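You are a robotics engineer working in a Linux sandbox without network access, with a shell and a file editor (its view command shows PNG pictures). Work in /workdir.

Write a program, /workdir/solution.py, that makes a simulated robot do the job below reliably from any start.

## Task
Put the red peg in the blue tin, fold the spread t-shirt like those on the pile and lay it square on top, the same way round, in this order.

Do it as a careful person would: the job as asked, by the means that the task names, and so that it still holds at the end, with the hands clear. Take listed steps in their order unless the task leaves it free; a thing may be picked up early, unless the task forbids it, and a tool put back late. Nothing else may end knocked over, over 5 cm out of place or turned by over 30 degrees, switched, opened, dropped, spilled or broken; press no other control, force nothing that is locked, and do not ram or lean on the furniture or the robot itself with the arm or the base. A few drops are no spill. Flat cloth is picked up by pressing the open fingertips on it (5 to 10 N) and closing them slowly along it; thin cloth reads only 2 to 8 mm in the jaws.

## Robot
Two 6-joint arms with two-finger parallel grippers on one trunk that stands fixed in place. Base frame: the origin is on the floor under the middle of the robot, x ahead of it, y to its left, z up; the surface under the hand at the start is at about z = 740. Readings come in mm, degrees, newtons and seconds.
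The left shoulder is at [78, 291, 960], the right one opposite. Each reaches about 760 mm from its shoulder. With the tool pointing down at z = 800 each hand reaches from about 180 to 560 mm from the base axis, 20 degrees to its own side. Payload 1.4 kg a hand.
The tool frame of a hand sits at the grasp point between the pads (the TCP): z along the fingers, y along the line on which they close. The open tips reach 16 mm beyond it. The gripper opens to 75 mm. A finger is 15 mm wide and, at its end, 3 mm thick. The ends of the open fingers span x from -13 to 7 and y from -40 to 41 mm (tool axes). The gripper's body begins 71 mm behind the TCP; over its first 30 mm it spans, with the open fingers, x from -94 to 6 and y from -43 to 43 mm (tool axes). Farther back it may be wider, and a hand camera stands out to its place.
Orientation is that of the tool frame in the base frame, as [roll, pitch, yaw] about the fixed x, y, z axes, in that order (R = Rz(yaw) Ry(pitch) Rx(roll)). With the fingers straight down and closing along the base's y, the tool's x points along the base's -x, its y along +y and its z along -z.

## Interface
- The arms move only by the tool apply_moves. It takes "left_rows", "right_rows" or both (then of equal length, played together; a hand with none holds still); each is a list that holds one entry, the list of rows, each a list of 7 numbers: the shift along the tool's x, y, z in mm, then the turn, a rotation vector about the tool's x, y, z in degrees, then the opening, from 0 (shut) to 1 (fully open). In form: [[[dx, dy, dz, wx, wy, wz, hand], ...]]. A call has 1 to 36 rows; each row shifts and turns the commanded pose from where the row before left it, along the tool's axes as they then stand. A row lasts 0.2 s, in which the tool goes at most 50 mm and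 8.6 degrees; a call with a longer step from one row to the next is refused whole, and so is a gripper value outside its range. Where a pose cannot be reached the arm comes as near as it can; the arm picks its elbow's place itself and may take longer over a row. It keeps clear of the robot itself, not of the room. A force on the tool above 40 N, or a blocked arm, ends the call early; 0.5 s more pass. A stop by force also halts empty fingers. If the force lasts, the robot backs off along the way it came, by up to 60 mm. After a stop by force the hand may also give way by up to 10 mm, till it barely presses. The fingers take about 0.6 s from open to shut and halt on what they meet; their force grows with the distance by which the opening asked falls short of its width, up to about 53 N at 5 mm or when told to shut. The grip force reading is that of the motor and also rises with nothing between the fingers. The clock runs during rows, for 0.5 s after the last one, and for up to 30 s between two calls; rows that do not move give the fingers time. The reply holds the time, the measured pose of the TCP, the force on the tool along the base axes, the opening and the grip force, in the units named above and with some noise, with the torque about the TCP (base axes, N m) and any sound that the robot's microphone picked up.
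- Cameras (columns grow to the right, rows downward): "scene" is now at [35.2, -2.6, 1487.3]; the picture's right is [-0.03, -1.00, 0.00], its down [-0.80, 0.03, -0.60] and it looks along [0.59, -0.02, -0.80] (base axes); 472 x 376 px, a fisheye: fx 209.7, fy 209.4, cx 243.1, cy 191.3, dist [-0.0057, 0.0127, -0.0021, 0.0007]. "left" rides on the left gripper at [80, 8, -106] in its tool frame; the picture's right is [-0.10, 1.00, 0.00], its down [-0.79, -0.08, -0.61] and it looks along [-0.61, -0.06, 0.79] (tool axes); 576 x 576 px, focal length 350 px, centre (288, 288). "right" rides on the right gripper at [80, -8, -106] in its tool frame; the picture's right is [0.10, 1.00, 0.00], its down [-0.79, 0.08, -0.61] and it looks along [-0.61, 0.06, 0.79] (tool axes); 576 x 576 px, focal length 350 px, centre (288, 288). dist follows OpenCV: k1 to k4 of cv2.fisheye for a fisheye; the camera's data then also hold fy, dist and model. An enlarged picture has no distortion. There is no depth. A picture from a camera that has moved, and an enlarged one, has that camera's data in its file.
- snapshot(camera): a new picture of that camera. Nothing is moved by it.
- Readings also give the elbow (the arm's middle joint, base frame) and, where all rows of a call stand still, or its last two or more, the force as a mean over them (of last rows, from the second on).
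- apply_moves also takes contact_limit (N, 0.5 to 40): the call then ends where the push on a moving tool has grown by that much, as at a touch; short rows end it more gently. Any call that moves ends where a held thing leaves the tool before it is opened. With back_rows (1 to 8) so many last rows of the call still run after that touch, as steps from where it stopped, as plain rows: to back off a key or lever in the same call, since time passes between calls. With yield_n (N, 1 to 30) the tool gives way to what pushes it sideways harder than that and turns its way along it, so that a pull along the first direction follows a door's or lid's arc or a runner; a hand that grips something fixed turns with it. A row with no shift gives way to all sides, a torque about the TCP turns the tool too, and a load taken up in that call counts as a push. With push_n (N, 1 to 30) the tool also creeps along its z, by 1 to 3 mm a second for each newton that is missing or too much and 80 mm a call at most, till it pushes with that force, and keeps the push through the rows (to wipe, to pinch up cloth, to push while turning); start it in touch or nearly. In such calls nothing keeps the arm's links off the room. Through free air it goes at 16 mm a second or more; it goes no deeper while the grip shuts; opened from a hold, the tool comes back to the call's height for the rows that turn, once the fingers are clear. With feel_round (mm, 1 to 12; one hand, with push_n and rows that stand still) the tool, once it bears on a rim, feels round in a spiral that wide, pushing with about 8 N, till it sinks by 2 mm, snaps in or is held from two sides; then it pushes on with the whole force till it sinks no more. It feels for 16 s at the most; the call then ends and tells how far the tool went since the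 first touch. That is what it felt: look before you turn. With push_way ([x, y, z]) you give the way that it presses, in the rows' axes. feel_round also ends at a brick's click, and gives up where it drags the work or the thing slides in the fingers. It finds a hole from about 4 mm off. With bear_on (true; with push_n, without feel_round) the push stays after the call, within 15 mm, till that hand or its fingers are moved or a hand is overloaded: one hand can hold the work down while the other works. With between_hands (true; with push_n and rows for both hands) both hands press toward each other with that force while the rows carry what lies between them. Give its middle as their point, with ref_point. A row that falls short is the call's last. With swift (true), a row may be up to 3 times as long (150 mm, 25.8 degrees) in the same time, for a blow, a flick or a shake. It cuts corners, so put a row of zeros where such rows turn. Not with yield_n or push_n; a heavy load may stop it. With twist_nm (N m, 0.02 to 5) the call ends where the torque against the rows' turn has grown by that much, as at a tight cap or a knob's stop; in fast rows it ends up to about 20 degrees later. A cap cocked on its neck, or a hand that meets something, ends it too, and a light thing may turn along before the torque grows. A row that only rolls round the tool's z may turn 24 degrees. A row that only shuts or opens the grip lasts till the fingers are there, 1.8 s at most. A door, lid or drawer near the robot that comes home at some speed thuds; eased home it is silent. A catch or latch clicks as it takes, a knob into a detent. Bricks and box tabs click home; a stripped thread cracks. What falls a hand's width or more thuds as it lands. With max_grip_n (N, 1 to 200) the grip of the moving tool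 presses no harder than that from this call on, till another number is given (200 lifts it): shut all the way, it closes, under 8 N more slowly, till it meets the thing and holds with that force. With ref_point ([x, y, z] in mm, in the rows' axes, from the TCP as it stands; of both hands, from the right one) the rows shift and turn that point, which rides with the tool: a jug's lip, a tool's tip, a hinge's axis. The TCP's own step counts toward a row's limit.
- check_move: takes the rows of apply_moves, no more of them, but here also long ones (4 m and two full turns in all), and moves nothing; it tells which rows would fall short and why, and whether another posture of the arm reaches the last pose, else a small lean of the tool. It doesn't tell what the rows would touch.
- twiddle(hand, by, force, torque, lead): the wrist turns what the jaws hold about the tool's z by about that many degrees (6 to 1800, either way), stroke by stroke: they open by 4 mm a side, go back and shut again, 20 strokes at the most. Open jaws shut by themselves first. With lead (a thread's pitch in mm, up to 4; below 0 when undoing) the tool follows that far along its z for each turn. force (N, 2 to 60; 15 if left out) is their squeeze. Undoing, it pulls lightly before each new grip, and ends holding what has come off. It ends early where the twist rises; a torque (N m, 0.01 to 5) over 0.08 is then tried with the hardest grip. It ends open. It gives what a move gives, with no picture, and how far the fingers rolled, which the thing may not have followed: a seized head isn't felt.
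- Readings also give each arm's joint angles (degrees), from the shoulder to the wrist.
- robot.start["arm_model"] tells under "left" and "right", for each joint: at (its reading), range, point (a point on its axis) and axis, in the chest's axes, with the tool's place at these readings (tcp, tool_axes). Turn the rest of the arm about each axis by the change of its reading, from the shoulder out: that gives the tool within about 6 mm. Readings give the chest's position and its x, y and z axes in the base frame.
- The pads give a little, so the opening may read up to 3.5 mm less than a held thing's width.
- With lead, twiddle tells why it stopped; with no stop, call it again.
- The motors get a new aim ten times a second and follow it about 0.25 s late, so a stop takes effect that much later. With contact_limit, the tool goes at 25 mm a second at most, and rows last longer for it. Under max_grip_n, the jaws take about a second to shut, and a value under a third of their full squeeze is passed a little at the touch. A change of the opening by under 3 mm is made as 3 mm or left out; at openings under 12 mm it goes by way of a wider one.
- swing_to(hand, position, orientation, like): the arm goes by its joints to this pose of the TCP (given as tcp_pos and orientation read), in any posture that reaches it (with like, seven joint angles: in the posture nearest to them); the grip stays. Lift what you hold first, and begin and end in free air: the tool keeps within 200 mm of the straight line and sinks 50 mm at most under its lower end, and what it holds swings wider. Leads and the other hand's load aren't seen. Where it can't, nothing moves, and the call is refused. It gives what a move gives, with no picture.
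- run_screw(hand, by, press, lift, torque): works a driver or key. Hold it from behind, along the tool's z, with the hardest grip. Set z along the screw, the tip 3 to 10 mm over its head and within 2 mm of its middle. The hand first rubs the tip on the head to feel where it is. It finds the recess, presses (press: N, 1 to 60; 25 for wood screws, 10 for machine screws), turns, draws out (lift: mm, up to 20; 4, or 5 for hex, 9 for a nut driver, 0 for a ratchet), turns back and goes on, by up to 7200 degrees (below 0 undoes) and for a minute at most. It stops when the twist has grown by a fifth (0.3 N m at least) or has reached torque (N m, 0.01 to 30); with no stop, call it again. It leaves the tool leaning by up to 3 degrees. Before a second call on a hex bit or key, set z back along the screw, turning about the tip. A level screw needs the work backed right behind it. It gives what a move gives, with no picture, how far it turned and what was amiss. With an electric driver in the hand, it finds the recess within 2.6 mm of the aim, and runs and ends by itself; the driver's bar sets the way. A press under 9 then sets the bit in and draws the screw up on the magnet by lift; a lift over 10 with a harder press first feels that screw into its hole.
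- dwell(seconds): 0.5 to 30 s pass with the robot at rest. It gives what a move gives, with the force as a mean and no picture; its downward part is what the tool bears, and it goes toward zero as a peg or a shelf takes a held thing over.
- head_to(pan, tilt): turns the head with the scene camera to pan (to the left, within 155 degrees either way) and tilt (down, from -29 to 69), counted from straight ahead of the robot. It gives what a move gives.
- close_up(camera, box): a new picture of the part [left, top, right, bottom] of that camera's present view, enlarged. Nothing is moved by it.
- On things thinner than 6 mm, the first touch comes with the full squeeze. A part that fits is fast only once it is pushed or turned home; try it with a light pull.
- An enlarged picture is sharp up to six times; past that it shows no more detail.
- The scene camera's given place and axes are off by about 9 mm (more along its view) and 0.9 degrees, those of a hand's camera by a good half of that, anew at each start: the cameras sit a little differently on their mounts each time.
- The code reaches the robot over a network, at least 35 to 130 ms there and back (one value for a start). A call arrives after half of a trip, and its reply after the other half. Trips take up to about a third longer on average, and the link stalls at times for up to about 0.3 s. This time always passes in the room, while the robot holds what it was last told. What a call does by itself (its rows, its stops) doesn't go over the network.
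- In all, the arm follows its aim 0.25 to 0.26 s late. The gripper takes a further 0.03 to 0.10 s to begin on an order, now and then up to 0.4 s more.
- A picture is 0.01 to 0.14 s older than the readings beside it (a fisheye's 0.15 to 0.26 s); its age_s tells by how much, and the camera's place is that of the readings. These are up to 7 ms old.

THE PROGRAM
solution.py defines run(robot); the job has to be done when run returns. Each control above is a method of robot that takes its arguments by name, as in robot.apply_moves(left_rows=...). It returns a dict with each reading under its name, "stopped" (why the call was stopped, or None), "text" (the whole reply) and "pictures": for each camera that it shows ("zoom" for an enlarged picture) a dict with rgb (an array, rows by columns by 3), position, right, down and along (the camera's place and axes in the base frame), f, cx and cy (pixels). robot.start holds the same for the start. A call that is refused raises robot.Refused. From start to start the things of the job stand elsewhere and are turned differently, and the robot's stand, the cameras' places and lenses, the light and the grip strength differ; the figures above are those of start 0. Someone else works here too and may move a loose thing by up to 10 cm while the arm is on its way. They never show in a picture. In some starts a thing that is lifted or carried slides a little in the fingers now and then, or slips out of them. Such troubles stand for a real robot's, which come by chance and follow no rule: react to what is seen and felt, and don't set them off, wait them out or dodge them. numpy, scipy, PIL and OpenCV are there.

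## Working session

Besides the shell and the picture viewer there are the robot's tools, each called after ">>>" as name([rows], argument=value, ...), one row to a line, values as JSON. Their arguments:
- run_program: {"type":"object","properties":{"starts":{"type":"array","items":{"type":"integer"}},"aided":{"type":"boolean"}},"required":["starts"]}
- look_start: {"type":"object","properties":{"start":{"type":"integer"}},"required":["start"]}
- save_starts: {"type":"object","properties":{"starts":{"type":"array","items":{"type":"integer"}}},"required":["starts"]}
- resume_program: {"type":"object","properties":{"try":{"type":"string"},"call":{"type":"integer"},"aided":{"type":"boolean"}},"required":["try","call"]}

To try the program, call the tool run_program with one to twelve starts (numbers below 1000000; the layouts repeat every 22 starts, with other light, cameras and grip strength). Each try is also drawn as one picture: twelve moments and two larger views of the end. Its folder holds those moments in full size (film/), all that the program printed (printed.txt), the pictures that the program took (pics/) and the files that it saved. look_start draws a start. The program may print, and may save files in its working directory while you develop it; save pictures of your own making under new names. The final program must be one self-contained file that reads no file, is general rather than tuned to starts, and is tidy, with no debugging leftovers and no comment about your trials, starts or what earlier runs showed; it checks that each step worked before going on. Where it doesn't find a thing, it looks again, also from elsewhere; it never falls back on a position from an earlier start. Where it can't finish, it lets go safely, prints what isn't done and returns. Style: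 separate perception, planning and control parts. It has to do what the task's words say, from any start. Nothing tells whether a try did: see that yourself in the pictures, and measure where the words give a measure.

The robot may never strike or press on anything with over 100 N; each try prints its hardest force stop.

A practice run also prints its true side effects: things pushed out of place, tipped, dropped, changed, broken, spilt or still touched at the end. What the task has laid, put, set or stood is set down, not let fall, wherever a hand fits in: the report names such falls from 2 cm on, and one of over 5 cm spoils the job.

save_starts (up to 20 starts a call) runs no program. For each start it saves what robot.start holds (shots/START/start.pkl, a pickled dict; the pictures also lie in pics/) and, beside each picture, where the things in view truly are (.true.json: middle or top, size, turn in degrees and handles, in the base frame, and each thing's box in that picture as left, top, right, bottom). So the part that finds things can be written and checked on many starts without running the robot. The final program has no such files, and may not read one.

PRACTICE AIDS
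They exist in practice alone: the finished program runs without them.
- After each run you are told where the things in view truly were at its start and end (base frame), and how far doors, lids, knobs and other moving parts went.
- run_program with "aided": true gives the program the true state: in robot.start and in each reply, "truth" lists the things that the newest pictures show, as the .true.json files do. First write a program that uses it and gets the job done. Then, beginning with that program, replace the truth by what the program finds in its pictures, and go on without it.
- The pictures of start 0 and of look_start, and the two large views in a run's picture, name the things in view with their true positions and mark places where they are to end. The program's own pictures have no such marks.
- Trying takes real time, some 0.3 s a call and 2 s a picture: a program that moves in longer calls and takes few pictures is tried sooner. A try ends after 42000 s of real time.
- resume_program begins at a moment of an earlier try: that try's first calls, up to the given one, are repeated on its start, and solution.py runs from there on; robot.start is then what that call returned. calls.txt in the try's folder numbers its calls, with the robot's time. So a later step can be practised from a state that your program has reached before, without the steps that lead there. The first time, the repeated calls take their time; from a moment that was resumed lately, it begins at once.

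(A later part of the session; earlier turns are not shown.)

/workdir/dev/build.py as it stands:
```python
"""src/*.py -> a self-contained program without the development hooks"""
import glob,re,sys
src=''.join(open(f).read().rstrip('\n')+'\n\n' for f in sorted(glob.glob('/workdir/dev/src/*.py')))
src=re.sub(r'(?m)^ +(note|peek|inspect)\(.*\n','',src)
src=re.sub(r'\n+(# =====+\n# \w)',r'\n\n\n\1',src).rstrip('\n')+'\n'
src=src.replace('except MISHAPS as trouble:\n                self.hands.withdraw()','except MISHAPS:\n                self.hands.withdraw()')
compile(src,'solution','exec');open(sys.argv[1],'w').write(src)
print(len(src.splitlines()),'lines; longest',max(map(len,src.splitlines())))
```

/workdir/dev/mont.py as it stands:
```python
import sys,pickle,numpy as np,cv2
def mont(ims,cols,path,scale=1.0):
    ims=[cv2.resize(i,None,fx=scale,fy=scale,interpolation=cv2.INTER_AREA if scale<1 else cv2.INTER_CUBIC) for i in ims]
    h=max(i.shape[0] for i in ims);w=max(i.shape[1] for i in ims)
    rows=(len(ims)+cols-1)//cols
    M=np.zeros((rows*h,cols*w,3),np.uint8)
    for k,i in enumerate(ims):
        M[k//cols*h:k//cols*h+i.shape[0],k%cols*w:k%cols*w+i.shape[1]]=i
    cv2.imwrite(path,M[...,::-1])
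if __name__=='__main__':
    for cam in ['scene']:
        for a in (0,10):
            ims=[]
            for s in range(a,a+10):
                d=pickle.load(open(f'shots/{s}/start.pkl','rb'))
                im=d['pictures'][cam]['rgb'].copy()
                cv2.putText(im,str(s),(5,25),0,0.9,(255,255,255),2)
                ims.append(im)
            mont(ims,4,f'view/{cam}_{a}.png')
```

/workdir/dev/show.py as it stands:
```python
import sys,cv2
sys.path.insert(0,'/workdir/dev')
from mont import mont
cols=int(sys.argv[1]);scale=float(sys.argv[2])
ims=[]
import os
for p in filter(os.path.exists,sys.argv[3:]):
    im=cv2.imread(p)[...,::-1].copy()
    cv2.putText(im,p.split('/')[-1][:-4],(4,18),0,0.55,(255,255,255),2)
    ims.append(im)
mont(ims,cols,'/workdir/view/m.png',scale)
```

```bash
cd /workdir; ls; ls dev; ls runs | tail -5; wc -l solution.py dev/src/*; cat dev/wrapper2.py
```

```text
dev
pics
runs
shots
solution.py
start0
view
__pycache__
build.py
built_v1.py
built_v2.py
built_v3.py
cal1.pkl
cal1.py
cal2.pkl
cal2.py
cal3.pkl
cal3.py
cal4.pkl
dry.py
endview.py
exp38.py
fake.py
fitpush.py
harness.py
lib.py
mont.py
motif_test.py
old1
old10
old11
old12
old2
old3
old4
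old5
old6
old7
old8
old9
press.py
relay.py
rep.py
rep2.py
rep3.py
rep4.py
rep5.py
rep6.py
rep7.py
show.py
src
sub.py
t1.py
t10.py
t11.py
t12.py
t13.py
t14.py
t15.py
t2.py
t3.py
t4.py
t5.py
t6.py
t7.py
t8.py
t9.py
wrapper2.py
wrapper_solution.py
043_start579
043_start580
043_start581
043_start582
043_start583
   18 solution.py
  233 dev/src/10_base.py
  437 dev/src/20_perception.py
  527 dev/src/30_planning.py
  358 dev/src/40_control.py
  396 dev/src/50_job.py
 1969 total
import sys; sys.path.insert(0,'/workdir/dev')
from harness import *
def run(robot):
    m=load()
    def overhead(job):
        F=job.pile.frame.moved(job.pile.length/2);z=job.pile.top+10;G=getattr(m,'TP',F)
        for k,(u,v) in enumerate(((-112,-40),(100,-20))):
            try: job.rig.travel({'right':m.lookout(job.arms['right'],F.point(u,v,z),270)},75)
            except m.Trouble: continue
            job.rig.call('dwell',seconds=.5);view=job.eyes.hand('right')
            U,V=np.meshgrid(np.arange(u+50,u-50,-.6),np.arange(130,-130,-.6),indexing='ij')
            im=cv2.remap(m.LAST,np.float32(view.pixels(G.point(U,V,z))-.5),None,1);c=G.local(view.origin)
            for a in range(-150,151,10): cv2.line(im,(0,int((u+50-a)/.6)),(12 if a%50 else 25,int((u+50-a)/.6)),(255,255,255))
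            cv2.putText(im,'%d cam %d %d %d'%(start_number(),*c,view.origin[2]-z),(30,162),0,.45,(255,255,255),1);cv2.imwrite('over%d.png'%k,im[...,::-1])
        job.hands.park('right')
    m.Job.overhead=overhead
    if robot is None: return m
    steps(m,robot,ALL[:7]+['overhead'])
```

```bash
cd /workdir; diff -r dev/old12 dev/src; cmp solution.py dev/wrapper2.py && echo same; python3 dev/build.py dev/built_v4.py; wc -l dev/built_v4.py; nproc
```

```text
diff -r dev/old12/30_planning.py dev/src/30_planning.py
314c314
<     SKEW_ROWS, SKEW, SKEW_GAIN = (3, 11, 13, 22), np.array([-24, 8, 8, 0]), np.array([3, 1, 1, 0])
---
>     SKEW_ROWS, SKEW, SKEW_GAIN = (3, 11, 13, 22), np.array([-10, 6, 6, 0]), np.array([3, 1, 1, 0])
diff -r dev/old12/50_job.py dev/src/50_job.py
16c16
< CORNER = 8.0                            # how far up the pile that fold's lower end shows
---
> CORNER = 11.0                           # how far up the pile that fold's lower end shows
341c341
<                 if abs(up) < tolerance + 8 and all(abs(error).max() < tolerance for error in out.values()):
---
>                 if abs(up) < max(tolerance, 14) and all(abs(e).max() < tolerance for e in out.values()):
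345c345
<                 farther = np.clip(farther - 0.35 * up, -8, 7)
---
>                 farther = np.clip(farther - 0.35 * up, -10, 5)
same
1916 lines; longest 110
1916 dev/built_v4.py
2
```

>>> run_program(starts=[575,577,582,583,545,540,514,516,519,524,429,494], aided=true)

```text
start 575: the program ran to its end; ended at 347 s after 218 calls; force stops 0; side effects: shirt pile was pushed out of place; picture: runs/044_start575/film.png
truly, at the start (base frame, mm): red peg middle [303.0, 119.0, 748.0], turned -51.0 degrees; blue tin inside top [471.0, 271.0, 744.0], turned 35.0 degrees; yellow t-shirt middle [451.0, -139.0, 742.0], its own corners (two of the hem, then the upper outer ends) [[203.0, 2.0, 742.0], [238.0, -329.0, 742.0], [592.0, -378.0, 743.0], [539.0, 124.0, 743.0]], the middle of its top edge [653.0, -118.0, 742.0], 100% lying open; blue tin middle [471.0, 271.0, 763.0], turned -55.0 degrees
truly, at the end (base frame, mm): red peg middle [472.0, 272.0, 752.0], turned -3.0 degrees; blue tin inside top [471.0, 271.0, 744.0], turned 35.0 degrees; yellow t-shirt middle [348.0, -277.0, 792.0], its own corners (two of the hem, then the upper outer ends) [[474.0, -276.0, 783.0], [434.0, -302.0, 783.0], [357.0, -218.0, 783.0], [366.0, -317.0, 791.0]], the middle of its top edge [444.0, -332.0, 789.0], 29% lying open; blue tin middle [471.0, 271.0, 763.0], turned -55.0 degrees; folded yellow t-shirt middle [364.0, -279.0, 771.0], turned -113.0 degrees; folded yellow t-shirt middle [368.0, -286.0, 750.0], turned -114.0 degrees

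start 577: the program ran to its end; ended at 356 s after 230 calls; force stops 0; side effects: shirt pile was pushed out of place; picture: runs/044_start577/film.png
truly, at the start (base frame, mm): red peg middle [451.0, 90.0, 748.0], turned -19.0 degrees; yellow t-shirt middle [501.0, -189.0, 742.0], its own corners (two of the hem, then the upper outer ends) [[253.0, -48.0, 742.0], [288.0, -379.0, 742.0], [642.0, -428.0, 743.0], [589.0, 74.0, 743.0]], the middle of its top edge [703.0, -168.0, 742.0], 100% lying open; blue tin middle [450.0, 221.0, 763.0], turned -65.0 degrees
truly, at the end (base frame, mm): red peg middle [445.0, 224.0, 752.0], turned -13.0 degrees; blue tin inside top [450.0, 221.0, 744.0], turned 25.0 degrees; yellow t-shirt middle [421.0, -259.0, 791.0], its own corners (two of the hem, then the upper outer ends) [[532.0, -258.0, 783.0], [491.0, -276.0, 783.0], [441.0, -212.0, 783.0], [432.0, -296.0, 791.0]], the middle of its top edge [533.0, -298.0, 783.0], 30% lying open; blue tin middle [450.0, 221.0, 763.0], turned -65.0 degrees; medium clay pot middle [360.0, 710.0, 1141.0], turned 0.0 degrees; folded yellow t-shirt middle [443.0, -259.0, 771.0], turned -108.0 degrees; folded yellow t-shirt middle [451.0, -264.0, 750.0], turned -111.0 degrees

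start 582: the program ran to its end; ended at 347 s after 219 calls; force stops 0; side effects: shirt pile was pushed out of place; picture: runs/044_start582/film.png
truly, at the start (base frame, mm): red peg middle [503.0, 110.0, 748.0], turned -48.0 degrees; blue tin inside top [481.0, 226.0, 744.0], turned -6.0 degrees; yellow t-shirt middle [551.0, -139.0, 742.0], its own corners (two of the hem, then the upper outer ends) [[303.0, 2.0, 742.0], [338.0, -329.0, 742.0], [692.0, -378.0, 743.0], [639.0, 124.0, 743.0]], the middle of its top edge [753.0, -118.0, 742.0], 100% lying open; blue tin middle [481.0, 226.0, 763.0], turned -96.0 degrees; folded yellow t-shirt middle [472.0, -480.0, 771.0], turned -75.0 degrees; folded yellow t-shirt middle [486.0, -479.0, 750.0], turned -77.0 degrees
truly, at the end (base frame, mm): red peg middle [482.0, 227.0, 752.0], turned -10.0 degrees; blue tin inside top [481.0, 226.0, 744.0], turned -6.0 degrees; yellow t-shirt middle [438.0, -244.0, 792.0], its own corners (two of the hem, then the upper outer ends) [[552.0, -210.0, 783.0], [513.0, -254.0, 783.0], [455.0, -196.0, 783.0], [464.0, -283.0, 791.0]], the middle of its top edge [551.0, -259.0, 784.0], 29% lying open; blue tin middle [481.0, 226.0, 763.0], turned -96.0 degrees; folded yellow t-shirt middle [452.0, -243.0, 771.0], turned -93.0 degrees; folded yellow t-shirt middle [462.0, -252.0, 750.0], turned -95.0 degrees

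start 583: the program ran to its end; ended at 384 s after 244 calls; force stops 0; side effects: shirt pile was pushed out of place; picture: runs/044_start583/film.png
truly, at the start (base frame, mm): red peg middle [443.0, -4.0, 748.0], turned 4.0 degrees; blue tin inside top [513.0, 126.0, 744.0], turned -59.0 degrees; yellow t-shirt middle [551.0, -239.0, 742.0], its own corners (two of the hem, then the upper outer ends) [[303.0, -98.0, 742.0], [338.0, -429.0, 742.0], [692.0, -478.0, 743.0], [639.0, 24.0, 743.0]], the middle of its top edge [753.0, -218.0, 742.0], 100% lying open; blue tin middle [513.0, 126.0, 763.0], turned -149.0 degrees
truly, at the end (base frame, mm): red peg middle [511.0, 124.0, 752.0], turned -17.0 degrees; blue tin inside top [513.0, 126.0, 744.0], turned -59.0 degrees; yellow t-shirt middle [446.0, -310.0, 792.0], its own corners (two of the hem, then the upper outer ends) [[547.0, -286.0, 783.0], [513.0, -311.0, 783.0], [469.0, -255.0, 783.0], [465.0, -350.0, 798.0]], the middle of its top edge [563.0, -318.0, 783.0], 29% lying open; blue tin middle [513.0, 126.0, 763.0], turned -149.0 degrees; medium clay pot middle [410.0, 660.0, 1141.0], turned 0.0 degrees; folded yellow t-shirt middle [458.0, -308.0, 771.0], turned -94.0 degrees; folded yellow t-shirt middle [468.0, -316.0, 750.0], turned -96.0 degrees

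start 545: the program ran to its end; ended at 391 s after 248 calls; force stops 0; side effects: shirt pile was pushed out of place; picture: runs/044_start545/film.png
truly, at the start (base frame, mm): red peg middle [473.0, -33.0, 748.0], turned -41.0 degrees; yellow t-shirt middle [551.0, -239.0, 742.0], its own corners (two of the hem, then the upper outer ends) [[303.0, -98.0, 742.0], [338.0, -429.0, 742.0], [692.0, -478.0, 743.0], [639.0, 24.0, 743.0]], the middle of its top edge [753.0, -218.0, 742.0], 100% lying open; blue tin middle [501.0, 151.0, 763.0], turned -106.0 degrees
truly, at the end (base frame, mm): red peg middle [501.0, 150.0, 752.0], turned -17.0 degrees; blue tin inside top [501.0, 151.0, 744.0], turned -16.0 degrees; yellow t-shirt middle [428.0, -318.0, 792.0], its own corners (two of the hem, then the upper outer ends) [[537.0, -293.0, 783.0], [495.0, -335.0, 783.0], [460.0, -282.0, 783.0], [445.0, -354.0, 791.0]], the middle of its top edge [544.0, -341.0, 783.0], 30% lying open; blue tin middle [501.0, 151.0, 763.0], turned -106.0 degrees; medium clay pot middle [410.0, 660.0, 1141.0], turned 0.0 degrees; folded yellow t-shirt middle [440.0, -320.0, 771.0], turned -103.0 degrees; folded yellow t-shirt middle [447.0, -331.0, 750.0], turned -104.0 degrees; large clay pot middle [-22.0, 660.0, 870.0], turned 0.0 degrees

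start 540: the program ran to its end; ended at 345 s after 220 calls; force stops 0; side effects: shirt pile was pushed out of place; picture: runs/044_start540/film.png
truly, at the start (base frame, mm): red peg middle [360.0, 55.0, 748.0], turned -1.0 degrees; blue tin inside top [499.0, 167.0, 744.0], turned 11.0 degrees; yellow t-shirt middle [501.0, -189.0, 742.0], its own corners (two of the hem, then the upper outer ends) [[253.0, -48.0, 742.0], [288.0, -379.0, 742.0], [642.0, -428.0, 743.0], [589.0, 74.0, 743.0]], the middle of its top edge [703.0, -168.0, 742.0], 100% lying open; blue tin middle [499.0, 167.0, 763.0], turned -79.0 degrees
truly, at the end (base frame, mm): red peg middle [498.0, 166.0, 752.0], turned -16.0 degrees; blue tin inside top [499.0, 167.0, 744.0], turned 11.0 degrees; yellow t-shirt middle [452.0, -283.0, 793.0], its own corners (two of the hem, then the upper outer ends) [[552.0, -242.0, 783.0], [521.0, -281.0, 783.0], [460.0, -225.0, 783.0], [490.0, -319.0, 793.0]], the middle of its top edge [568.0, -279.0, 783.0], 29% lying open; blue tin middle [499.0, 167.0, 763.0], turned -79.0 degrees; medium clay pot middle [360.0, 710.0, 1141.0], turned 0.0 degrees; folded yellow t-shirt middle [470.0, -281.0, 771.0], turned -84.0 degrees

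start 514: the program ran to its end; ended at 377 s after 244 calls; force stops 0; side effects: shirt pile was pushed out of place; picture: runs/044_start514/film.png
truly, at the start (base frame, mm): red peg middle [457.0, 43.0, 748.0], turned -9.0 degrees; blue tin inside top [542.0, 226.0, 744.0], turned -21.0 degrees; yellow t-shirt middle [551.0, -189.0, 742.0], its own corners (two of the hem, then the upper outer ends) [[303.0, -48.0, 742.0], [338.0, -379.0, 742.0], [692.0, -428.0, 743.0], [639.0, 74.0, 743.0]], the middle of its top edge [753.0, -168.0, 742.0], 100% lying open; blue tin middle [542.0, 226.0, 763.0], turned -111.0 degrees
truly, at the end (base frame, mm): red peg middle [540.0, 224.0, 752.0], turned -9.0 degrees; blue tin inside top [542.0, 226.0, 744.0], turned -21.0 degrees; yellow t-shirt middle [454.0, -261.0, 792.0], its own corners (two of the hem, then the upper outer ends) [[554.0, -253.0, 783.0], [516.0, -250.0, 784.0], [478.0, -199.0, 783.0], [472.0, -310.0, 794.0]], the middle of its top edge [572.0, -273.0, 783.0], 28% lying open; blue tin middle [542.0, 226.0, 763.0], turned -111.0 degrees; medium clay pot middle [410.0, 710.0, 1141.0], turned 0.0 degrees

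start 516: the program ran to its end; ended at 397 s after 242 calls; force stops 0; side effects: shirt pile was pushed out of place; picture: runs/044_start516/film.png
truly, at the start (base frame, mm): red peg middle [503.0, 110.0, 748.0], turned -48.0 degrees; yellow t-shirt middle [551.0, -139.0, 742.0], its own corners (two of the hem, then the upper outer ends) [[303.0, 2.0, 742.0], [338.0, -329.0, 742.0], [692.0, -378.0, 743.0], [639.0, 124.0, 743.0]], the middle of its top edge [753.0, -118.0, 742.0], 100% lying open; blue tin middle [481.0, 226.0, 763.0], turned -96.0 degrees; folded yellow t-shirt middle [472.0, -480.0, 771.0], turned -75.0 degrees; folded yellow t-shirt middle [486.0, -479.0, 750.0], turned -77.0 degrees
truly, at the end (base frame, mm): red peg middle [487.0, 224.0, 752.0], turned -8.0 degrees; blue tin inside top [481.0, 226.0, 744.0], turned -6.0 degrees; yellow t-shirt middle [453.0, -244.0, 792.0], its own corners (two of the hem, then the upper outer ends) [[550.0, -198.0, 783.0], [530.0, -251.0, 783.0], [483.0, -191.0, 783.0], [474.0, -278.0, 793.0]], the middle of its top edge [570.0, -243.0, 783.0], 29% lying open; blue tin middle [481.0, 226.0, 763.0], turned -96.0 degrees; folded yellow t-shirt middle [459.0, -244.0, 771.0], turned -94.0 degrees

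start 519: the program ran to its end; ended at 382 s after 242 calls; force stops 0; side effects: shirt pile was pushed out of place; picture: runs/044_start519/film.png
truly, at the start (base frame, mm): red peg middle [329.0, 74.0, 748.0], turned 1.0 degrees; yellow t-shirt middle [501.0, -139.0, 742.0], its own corners (two of the hem, then the upper outer ends) [[253.0, 2.0, 742.0], [288.0, -329.0, 742.0], [642.0, -378.0, 743.0], [589.0, 124.0, 743.0]], the middle of its top edge [703.0, -118.0, 742.0], 100% lying open; blue tin middle [595.0, 268.0, 763.0], turned -109.0 degrees; folded yellow t-shirt middle [438.0, -518.0, 771.0], turned -104.0 degrees
truly, at the end (base frame, mm): red peg middle [594.0, 268.0, 752.0], turned -6.0 degrees; blue tin inside top [595.0, 268.0, 744.0], turned -19.0 degrees; yellow t-shirt middle [425.0, -257.0, 794.0], its own corners (two of the hem, then the upper outer ends) [[533.0, -246.0, 783.0], [488.0, -282.0, 783.0], [444.0, -224.0, 782.0], [444.0, -291.0, 797.0]], the middle of its top edge [526.0, -306.0, 786.0], 29% lying open; blue tin middle [595.0, 268.0, 763.0], turned -109.0 degrees; folded yellow t-shirt middle [438.0, -257.0, 771.0], turned -108.0 degrees; folded yellow t-shirt middle [446.0, -263.0, 750.0], turned -110.0 degrees

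start 524: the program ran to its end; ended at 355 s after 222 calls; force stops 0; side effects: shirt pile was pushed out of place; picture: runs/044_start524/film.png
truly, at the start (base frame, mm): red peg middle [373.0, 135.0, 748.0], turned 14.0 degrees; blue tin inside top [386.0, 256.0, 744.0], turned -5.0 degrees; yellow t-shirt middle [551.0, -89.0, 742.0], its own corners (two of the hem, then the upper outer ends) [[303.0, 52.0, 742.0], [338.0, -279.0, 742.0], [692.0, -328.0, 743.0], [639.0, 174.0, 743.0]], the middle of its top edge [753.0, -68.0, 742.0], 100% lying open; blue tin middle [386.0, 256.0, 763.0], turned -95.0 degrees; folded yellow t-shirt middle [515.0, -473.0, 771.0], turned -99.0 degrees
truly, at the end (base frame, mm): red peg middle [382.0, 255.0, 752.0], turned -10.0 degrees; blue tin inside top [386.0, 256.0, 744.0], turned -5.0 degrees; yellow t-shirt middle [467.0, -242.0, 793.0], its own corners (two of the hem, then the upper outer ends) [[572.0, -211.0, 783.0], [521.0, -231.0, 783.0], [472.0, -183.0, 783.0], [487.0, -272.0, 791.0]], the middle of its top edge [585.0, -253.0, 783.0], 29% lying open; blue tin middle [386.0, 256.0, 763.0], turned -95.0 degrees

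start 429: the program ran to its end; ended at 380 s after 240 calls; force stops 0; side effects: shirt pile was pushed out of place; picture: runs/044_start429/film.png
truly, at the start (base frame, mm): red peg middle [443.0, -4.0, 748.0], turned 4.0 degrees; blue tin inside top [513.0, 126.0, 744.0], turned -59.0 degrees; yellow t-shirt middle [551.0, -239.0, 742.0], its own corners (two of the hem, then the upper outer ends) [[303.0, -98.0, 742.0], [338.0, -429.0, 742.0], [692.0, -478.0, 743.0], [639.0, 24.0, 743.0]], the middle of its top edge [753.0, -218.0, 742.0], 100% lying open; blue tin middle [513.0, 126.0, 763.0], turned -149.0 degrees; folded yellow t-shirt middle [469.0, -583.0, 771.0], turned -112.0 degrees; folded yellow t-shirt middle [474.0, -590.0, 750.0], turned -115.0 degrees
truly, at the end (base frame, mm): red peg middle [511.0, 124.0, 752.0], turned -20.0 degrees; blue tin inside top [513.0, 126.0, 744.0], turned -59.0 degrees; yellow t-shirt middle [444.0, -309.0, 793.0], its own corners (two of the hem, then the upper outer ends) [[560.0, -274.0, 783.0], [516.0, -313.0, 783.0], [450.0, -257.0, 783.0], [476.0, -351.0, 791.0]], the middle of its top edge [560.0, -320.0, 783.0], 28% lying open; medium clay pot middle [410.0, 660.0, 1141.0], turned 0.0 degrees; blue tin middle [513.0, 126.0, 763.0], turned -149.0 degrees; folded yellow t-shirt middle [461.0, -310.0, 771.0], turned -94.0 degrees; folded yellow t-shirt middle [471.0, -318.0, 750.0], turned -96.0 degrees

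start 494: the program ran to its end; ended at 353 s after 231 calls; force stops 0; side effects: shirt pile was pushed out of place; picture: runs/044_start494/film.png
truly, at the start (base frame, mm): red peg middle [503.0, 110.0, 748.0], turned -48.0 degrees; blue tin inside top [481.0, 226.0, 744.0], turned -6.0 degrees; yellow t-shirt middle [551.0, -139.0, 742.0], its own corners (two of the hem, then the upper outer ends) [[303.0, 2.0, 742.0], [338.0, -329.0, 742.0], [692.0, -378.0, 743.0], [639.0, 124.0, 743.0]], the middle of its top edge [753.0, -118.0, 742.0], 100% lying open; blue tin middle [481.0, 226.0, 763.0], turned -96.0 degrees; folded yellow t-shirt middle [472.0, -480.0, 771.0], turned -75.0 degrees
truly, at the end (base frame, mm): red peg middle [481.0, 223.0, 752.0], turned -12.0 degrees; blue tin inside top [481.0, 226.0, 744.0], turned -6.0 degrees; yellow t-shirt middle [441.0, -245.0, 792.0], its own corners (two of the hem, then the upper outer ends) [[550.0, -214.0, 783.0], [518.0, -256.0, 783.0], [455.0, -196.0, 783.0], [461.0, -288.0, 791.0]], the middle of its top edge [557.0, -254.0, 785.0], 29% lying open; blue tin middle [481.0, 226.0, 763.0], turned -96.0 degrees; folded yellow t-shirt middle [454.0, -244.0, 771.0], turned -93.0 degrees; folded yellow t-shirt middle [464.0, -253.0, 750.0], turned -95.0 degrees
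```

```bash
cd /workdir; cp dev/built_v3.py solution.py; python3 dev/show.py 3 1 runs/044_*/over0.png; ls view | head; for d in runs/044_*; do echo $d; grep -E "edge|wider|corner" $d/printed.txt | grep -v TRUE | cut -c1-150 | tail -6; done
```

```text
a223.png
a229.png
a231.png
a238.png
d0.png
d1.png
d11.png
d220.png
d221.png
d223.png
runs/044_start429
runs/044_start494
runs/044_start514
runs/044_start516
runs/044_start519
runs/044_start524
runs/044_start540
runs/044_start545
runs/044_start575
runs/044_start577
runs/044_start582
runs/044_start583
```

```bash
cd /workdir; cat dev/show.py; ls -t view | head -3; ls runs/044_start575; cat runs/044_start575/printed.txt | cut -c1-200 | tail -30
```

```text
import sys,cv2
sys.path.insert(0,'/workdir/dev')
from mont import mont
cols=int(sys.argv[1]);scale=float(sys.argv[2])
ims=[]
import os
for p in filter(os.path.exists,sys.argv[3:]):
    im=cv2.imread(p)[...,::-1].copy()
    cv2.putText(im,p.split('/')[-1][:-4],(4,18),0,0.55,(255,255,255),2)
    ims.append(im)
mont(ims,cols,'/workdir/view/m.png',scale)
m.png
m2.png
m1.png
calls.log
calls.txt
ck_checklaid_336.0.pkl
ck_fetchpile_248.4.pkl
ck_foldhalf_210.2.pkl
ck_foldsides_307.7.pkl
ck_getready_135.0.pkl
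ck_overhead_347.4.pkl
ck_pegtotin_163.7.pkl
ck_smoothlaid_334.5.pkl
film
film.png
held290.png
held306.png
held333.png
log.txt
over0.png
over1.png
packet.png
pics
piece.png
pile.png
printed.txt
solution.py
track.txt
```

View /workdir/view/m.png

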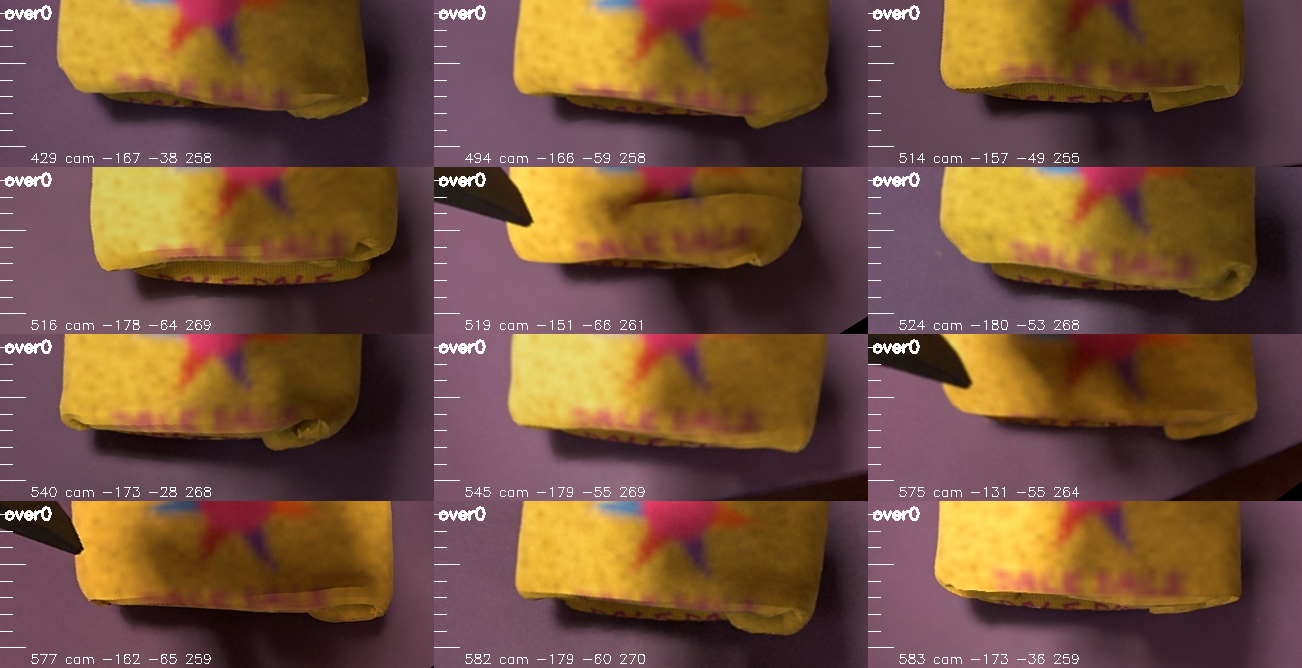

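```bash
cd /workdir; for d in runs/044_*; do echo $d; grep -E "edge|wider|corner" $d/log.txt | grep -v TRUE | cut -c1-130 | tail -5; done
```

```text
runs/044_start429
t=306.3 w=1227 edge ([17. 19. 29.] [ 9. 13. 16.]) -2.42
t=306.3 w=1231 wider {l:-10.2 r:1.20} 4.1
t=323.9 w=1460 edge ([17. 20. 26.] [16. 18. 18.]) -1.42
t=340.1 w=1612 edge ([15. 18. 22.] [12. 12. 14.]) -1.42
t=366.1 w=1693 edge ([18. 19. 21.] [13. 14. 14.]) -3.4
runs/044_start494
t=280.6 w=798 edge ([16. 24. 25.] [27. 27. 28.]) 26.8
t=280.6 w=803 wider {l:-1.35 r:-4.0} -5.5
t=297.6 w=1082 edge ([25. 26. 27.] [20. 21. 23.]) 3.8
t=312.5 w=1306 edge ([19. 20. 20.] [16. 16. 17.]) 5.8
t=338.9 w=1425 edge ([19. 21. 21.] [17. 19. 20.]) 5.8
runs/044_start514
t=303.9 w=1152 edge ([24. 27. 28.] [11. 14. 17.]) -3.3
t=303.9 w=1158 wider {l:-6.4 r:2.55} -0.83
t=320.5 w=1424 edge ([20.1 24.  27. ] [12. 15. 16.]) 4.7
t=336.2 w=1562 edge ([18. 21. 23.] [ 9. 12. 14.]) 3.7
t=362.7 w=1649 edge ([19. 21. 22.] [11. 13. 16.]) 2.68
runs/044_start516
t=321.2 w=1326 edge ([31. 34. 35.] [21. 22. 25.]) -5.0
t=321.2 w=1331 wider {l:-10.8 r:-6.9} 4.9
t=338.8 w=1533 edge ([18.1 21.  24. ] [ 9. 15. 18.]) 23.0
t=354.9 w=1652 edge ([13.2 19.5 23. ] [ 9. 13. 16.]) 25.0
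t=382.2 w=1734 edge ([19.1 22.  23. ] [12.1 16.  18. ]) 22.0
runs/044_start519
t=309.1 w=1190 edge ([-2.5  0.5  2.5] [7.5 8.5 9.5]) 2.73
t=309.1 w=1194 wider {l:16.0 r:13.9} 5.0
t=326.0 w=1423 edge ([ 7.5 11.5 14.5] [19.5 22.5 24.5]) 22.7
t=340.6 w=1534 edge ([ 5.5 10.5 13.5] [17.5 19.5 21.5]) 23.7
t=367.9 w=1617 edge ([ 9. 12. 13.] [18. 20. 23.]) 19.7
runs/044_start524
t=295.4 w=822 edge ([16. 18. 26.] [ 9. 11. 14.]) 3.2
t=311.9 w=1041 edge ([13. 16. 23.] [ 7.  8. 11.]) 2.19
t=339.4 w=1198 edge ([16. 17. 20.] [ 8. 10. 12.]) -1.81
runs/044_start540
t=286.0 w=814 edge ([19. 23. 24.] [17. 18. 19.]) 17.0
t=302.3 w=1062 edge ([16.1 21.  21. ] [17. 18. 19.]) 16.0
t=330.4 w=1211 edge ([18. 19. 20.] [17. 18. 19.]) 11.0
runs/044_start545
t=336.8 w=1028 edge ([19. 22. 23.] [19. 21. 22.]) 4.9
t=352.9 w=1263 edge ([16. 19. 20.] [15. 17. 18.]) 7.9
t=377.6 w=1390 edge ([18. 21. 23.] [17. 18. 20.]) 6.9
runs/044_start575
t=289.9 w=811 edge ([18. 21. 26.] [14. 17. 18.]) -2.81
t=306.1 w=1058 edge ([18. 19. 22.] [11. 12. 14.]) -2.81
t=332.9 w=1204 edge ([21. 23. 26.] [13. 16. 18.]) -3.8
runs/044_start577
t=284.0 w=807 edge ([17. 18. 18.] [ 7.  8. 11.]) -0.01
t=284.0 w=812 wider {l:1.95 r:6.6} 3.9
t=300.4 w=1080 edge ([24.1 26.  27. ] [13. 14. 18.]) 0.99
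t=315.1 w=1271 edge ([25. 27. 27.] [13. 15. 19.]) -0.01
t=341.7 w=1387 edge ([25. 27. 28.] [14. 16. 20.]) -5.0
runs/044_start582
t=291.6 w=952 edge ([22. 24. 25.] [23. 24. 24.]) 4.9
t=306.6 w=1187 edge ([15. 18. 18.] [19. 19. 19.]) 5.9
t=333.1 w=1311 edge ([16. 18. 20.] [21. 22. 23.]) 4.9
runs/044_start583
t=308.2 w=1159 edge ([17. 18. 18.] [ 7. 11. 12.]) 11.3
t=308.2 w=1166 wider {l:-2.40 r:2.85} -0.18
t=326.6 w=1433 edge ([25. 27. 29.] [16. 19. 20.]) 4.3
t=343.3 w=1568 edge ([23. 25. 27.] [13. 16. 18.]) 8.3
t=370.2 w=1658 edge ([23. 24. 24.] [15. 17. 19.]) 5.3
```

```bash
cd /workdir; python3 dev/show.py 6 0.8 runs/044_*/packet.png; sed -n 1,60p dev/src/50_job.py
```

```text
# ======================================================================
# The job
# ======================================================================

WORK_AREA = np.array([[x, y, TABLE_Z] for x in (180, 850) for y in (-800, 450)], float)
LEFT_AREA = np.array([[x, y, TABLE_Z] for x in (180, 850) for y in (-400, 500)], float)
HEAD_AIMS = ((-15, 58), (-25, 55), (-5, 55))        # pan and tilt
LOOKOUTS = np.array([[x, y, TABLE_Z] for x in (400, 600) for y in (350, 150)], float)
PEG_GAPS = (9.0, 24.0)                  # between which the jaws read with the peg in them
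LAID_HEIGHT = 29.0                      # of the freshly folded shirt's print over the pile
EXTRA_LENGTH = 5.0                      # by which the pile is longer than its rounded ends show
ROUNDING = 5.5                          # by which its side lies beyond the edge that shows
OVERHANG = 21.0                         # how far beyond that edge a well laid right fold shows, aslant
CORNER = 11.0                           # how far up the pile that fold's lower end shows


def around(points, margin):
    """The corners of a level box that holds the points with a margin."""
    low, high = points.min(0) - margin, points.max(0) + margin
    return np.array([[x, y, points[0, 2]] for x in (low[0], high[0]) for y in (low[1], high[1])])


class Job:
    """The steps of the job, and what they have found out about the things."""

    def __init__(self, robot):
        self.rig = Rig(robot)
        self.arms, self.hands, self.eyes = self.rig.arms, Hands(self.rig), Eyes(self.rig)
        self.head_aims = list(HEAD_AIMS)        # those not yet tried
        self.table = self.tin = self.pile = None
        self.shirt = self.motif = self.spread = self.doubled = None
        self.laid = None            # the frame in which the print has been laid on the pile
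        self.work_place = None      # the frame to which the pile is slid for the fold
        self.home = None            # the frame in which it belongs, once it has been slid

    def persist(self, step, attempts=3):
        """Carry out a step; where it fails, take the hands away and begin it anew."""
        for remaining in reversed(range(attempts)):
            try:
                return step()
            except MISHAPS as trouble:
                note("TROUBLE", step.__name__, repr(trouble))
                self.hands.withdraw()
                if not remaining:
                    raise

    # ---- getting to know the scene ----

    def get_ready(self):
        """Find the table and the shirts, and calibrate the arms and cameras on the spread one."""
        rig, eyes = self.rig, self.eyes
        eyes.aim_head(*self.head_aims.pop(0))
        for hand in HANDS:
            rig.anchor(hand, park_pose(self.arms[hand]))
        wide = eyes.scene(WORK_AREA)
        table = find_table(wide)
        spread, piled = find_shirts(wide, table)
        scene = eyes.scene(wide.on_level(spread, CLOTH_Z))
```

View /workdir/view/m.png

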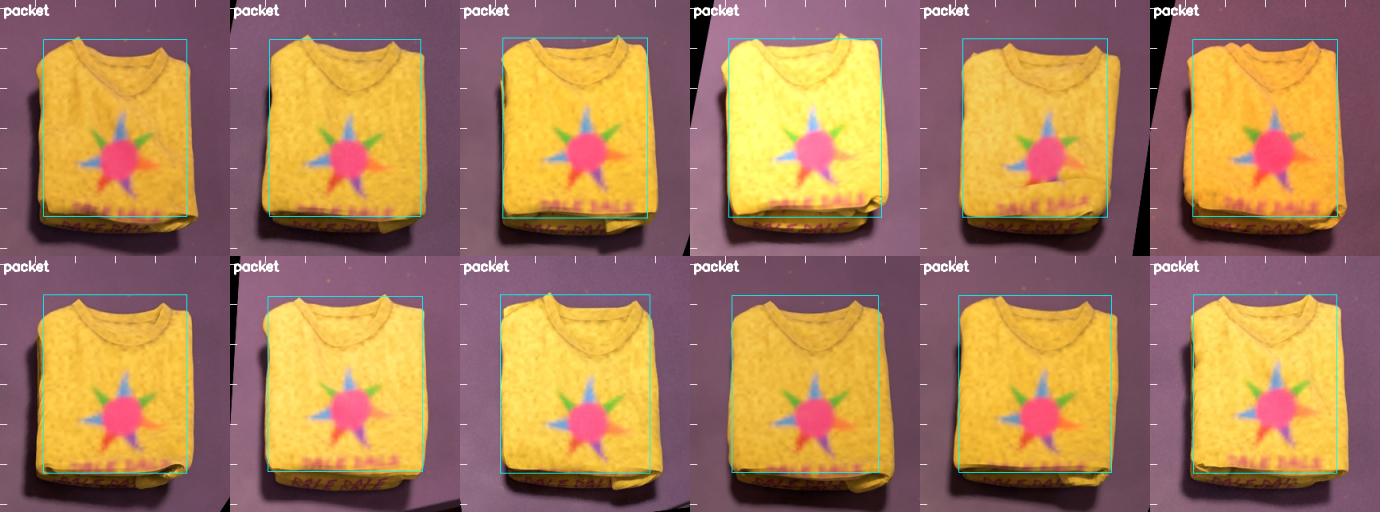

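```bash
cd /workdir; sed -n 255,396p dev/src/50_job.py
```

```text
            half_fold, side_fold, shirt, self.spread, self.pile, self.room())
        fold = half_fold.plan(self.spread, self.doubled)
        self.hands.hover(fold.paths, fold.opening)
        self.check_unmoved(motif, CLOTH_Z)
        with self.hands.holding(fold, ONE_LAYER):
            self.hands.carry(fold)
        self.hands.let_go(HANDS, -10 * toward(self.doubled.heading))
        peek(self, self.doubled.moved(110), True, 170, 1.8, "piece")

    def find_doubled(self):
        """Measure the doubled shirt; returns its length and how far up it the print lies."""
        chest, z = self.shirt.length - self.shirt.print_at, CLOTH_Z + 3
        view, motif = self.find_motif(self.doubled.moved(self.pile.length - chest), z)
        print_at = lower_edge(view, motif, z, np.r_[65:100:5])
        note("doubled", motif.moved(-print_at), print_at + chest, [lower_edge(view, motif, z, [v]) for v in (-90, 90)])
        if abs(print_at + chest - self.pile.length - EXTRA_LENGTH) > 25:
            raise Trouble("the shirt is not doubled to the length of the pile")
        self.doubled = motif.moved(-print_at)
        return print_at + chest, print_at

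    def shove_pile(self, goal, way, tolerance):
        """Slide the pile into the frame goal, which lies to the left (way 1) or right (-1)."""
        self.track_pile(self.pile.frame)
        middle = self.pile.length / 2
        shove, goal = Shove(self.arms["right"], self.pile, self.room().near_edge), goal.moved(middle)
        for _ in range(8):
            start = self.pile.frame.moved(middle)
            if shove.error(start, goal) < tolerance:
                return
            stroke = shove.first_stroke(start, goal, way, tolerance)
            path, end = shove.path(start, *stroke)
            self.pile = self.pile._replace(frame=between(start, end, 0.5, 0).moved(-middle))
            self.hands.stroke("right", path)
            self.track_pile(end.moved(-middle))
            note("stroke", int(np.sign(stroke[2])), arc_between(start, end), "did", arc_between(start, self.pile.frame.moved(middle)), "at", stroke[0], shove.contact[np.sign(stroke[2])], "left", shove.error(self.pile.frame.moved(middle), goal))
            shove.learn(stroke[2], end, self.pile.frame.moved(middle))
        if shove.error(self.pile.frame.moved(middle), goal) > tolerance + 12:
            raise Trouble("the pile does not slide to its place")

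    def fetch_pile(self):
        """Bring the pile within reach of both hands, if the doubled shirt is ready for it."""
        self.find_doubled()
        self.home = self.home or self.pile.frame
        note("truth", truth(self))
        self.shove_pile(self.work_place, 1, 22)
        peek(self, self.pile.frame.moved(self.pile.length / 2), True, 160, 0.9, "pile", self.pile.top, self.pile)

    def pile_side(self):
        return RightSide(self.eyes.scene(around(slab_corners(self.pile), 45)), self.pile)

    def fold_errors(self, bare):
        """How the laid shirt's right fold is off.

        Tells how much too far out it lies at each hand's end, at least and at most,
        and how much too far up it begins.
        """
        side = self.pile_side()
        corner = side.lower_corner()
        note("edge", [np.percentile(e, [10, 50, 90]) - bare if len(e) else None for e in side.halves], corner)
        peek(self, self.pile.frame.moved(self.pile.length / 2), True, 160, 0.9, "held%.0f" % self.rig.reading["clock"], self.pile.top + 15, self.pile)
        inspect(self)
        out = {hand: np.percentile(half, [20, 90]) - bare - OVERHANG
               for hand, half in zip(HANDS, side.halves) if len(half) > 10}
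        return out, 0.0 if corner is None else corner - CORNER

    def fold_sides(self):
        """Fold both sides under while laying the shirt on the pile."""
        self.track_pile(self.pile.frame)
        edges = np.concatenate(self.pile_side().halves)
        inspect(self)
        if len(edges) < 20:
            raise Trouble("the pile's right edge is not to be seen")
        bare, (length, print_at) = np.median(edges), self.find_doubled()
        note("bare", bare)
        side_fold = SideFold(self.arms, self.shirt, length, 2 * (bare + ROUNDING), self.tin)
        target = self.pile.frame.moved((self.pile.length - length) / 2)
        wider, farther = dict.fromkeys(HANDS, 0.0), 0.0
        fold = side_fold.plan(self.doubled, target, self.pile.top, wider, farther)
        self.hands.hover(fold.paths, fold.opening)
        self.check_unmoved(self.doubled.moved(print_at), CLOTH_Z + 3)
        with self.hands.holding(fold, ALL_LAYERS):
            self.hands.carry(fold)
            for tolerance in (8, 11, 15):
                out, up = self.fold_errors(bare)
                if self.hands.lacking(ALL_LAYERS):      # lifted again, the hem may slide out
                    tolerance = 16
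                if abs(up) < max(tolerance, 14) and all(abs(e).max() < tolerance for e in out.values()):
                    break
                for hand, (least, most) in out.items():
                    wider[hand] -= np.clip(0.15 * least + 0.45 * most, -8, 8)
                farther = np.clip(farther - 0.35 * up, -10, 5)
                note("wider", wider, farther)
                self.hands.go_back(fold, fold.stops[0])
                fold = side_fold.plan(self.doubled, target, self.pile.top, wider, farther)
                self.hands.carry(fold, fold.stops[0] - 1)
        self.laid = target.moved(print_at)
        self.hands.let_go(["left"])
        with suppress(Trouble):
            self.rig.follow({"right": side_fold.leaning_over(self.rig.aimed("right"), target)})
        self.hands.let_go(["right"])
        note("released", self.fold_errors(bare))

    def smooth_laid(self):
        self.hands.pat("right", plan_pats(self.arms["right"], self.pile))
        note("patted", self.fold_errors(88))

    def check_laid(self):
        """Check the shirt on the pile; from now on the pile is followed by the look of its new top."""
        top = self.pile.top + LAID_HEIGHT
        view = self.eyes.scene(around(self.laid.point([0], [0], top), 170))
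        found, likeness = self.motif.locate(view, self.laid, top)
        note("packet print off", self.laid.local(found.origin), found.heading - self.laid.heading, likeness)
        peek(self, self.pile.frame.moved(self.pile.length / 2), True, 160, 0.9, "packet", top - 12, self.pile)
        self.motif = Motif(view, self.laid, top)
        self.pile = self.pile._replace(top=top, print_at=self.pile.frame.local(self.laid.origin)[0])
        if (likeness < Motif.LIKE or norm(found.origin - self.laid.origin) > 25
                or abs(found.heading - self.laid.heading) > 15):
            raise Trouble("the shirt does not lie square on the pile")

    def return_pile(self):
        self.shove_pile(self.home, -1, 12)
        self.home = None
        peek(self, self.pile.frame.moved(self.pile.length / 2), True, 160, 0.9, "final", self.pile.top - 12, self.pile)


def run(robot):
    job = Job(robot)
    undone = ["putting the peg in the tin", "folding the shirt and laying it on the pile"]
    try:
        job.persist(job.get_ready, len(HEAD_AIMS))
        job.persist(job.peg_to_tin, 5)
        undone.pop(0)
        for step in (job.fold_half, job.fetch_pile, job.fold_sides, job.smooth_laid):
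            job.persist(step)
        job.check_laid()
    except MISHAPS as trouble:
        print(f"Not done: {'; '.join(undone)} ({trouble}).")
    if job.home is not None:
        try:
            job.persist(job.return_pile)
        except MISHAPS as trouble:
            print(f"Not done: sliding the pile back to its place ({trouble}).")
```

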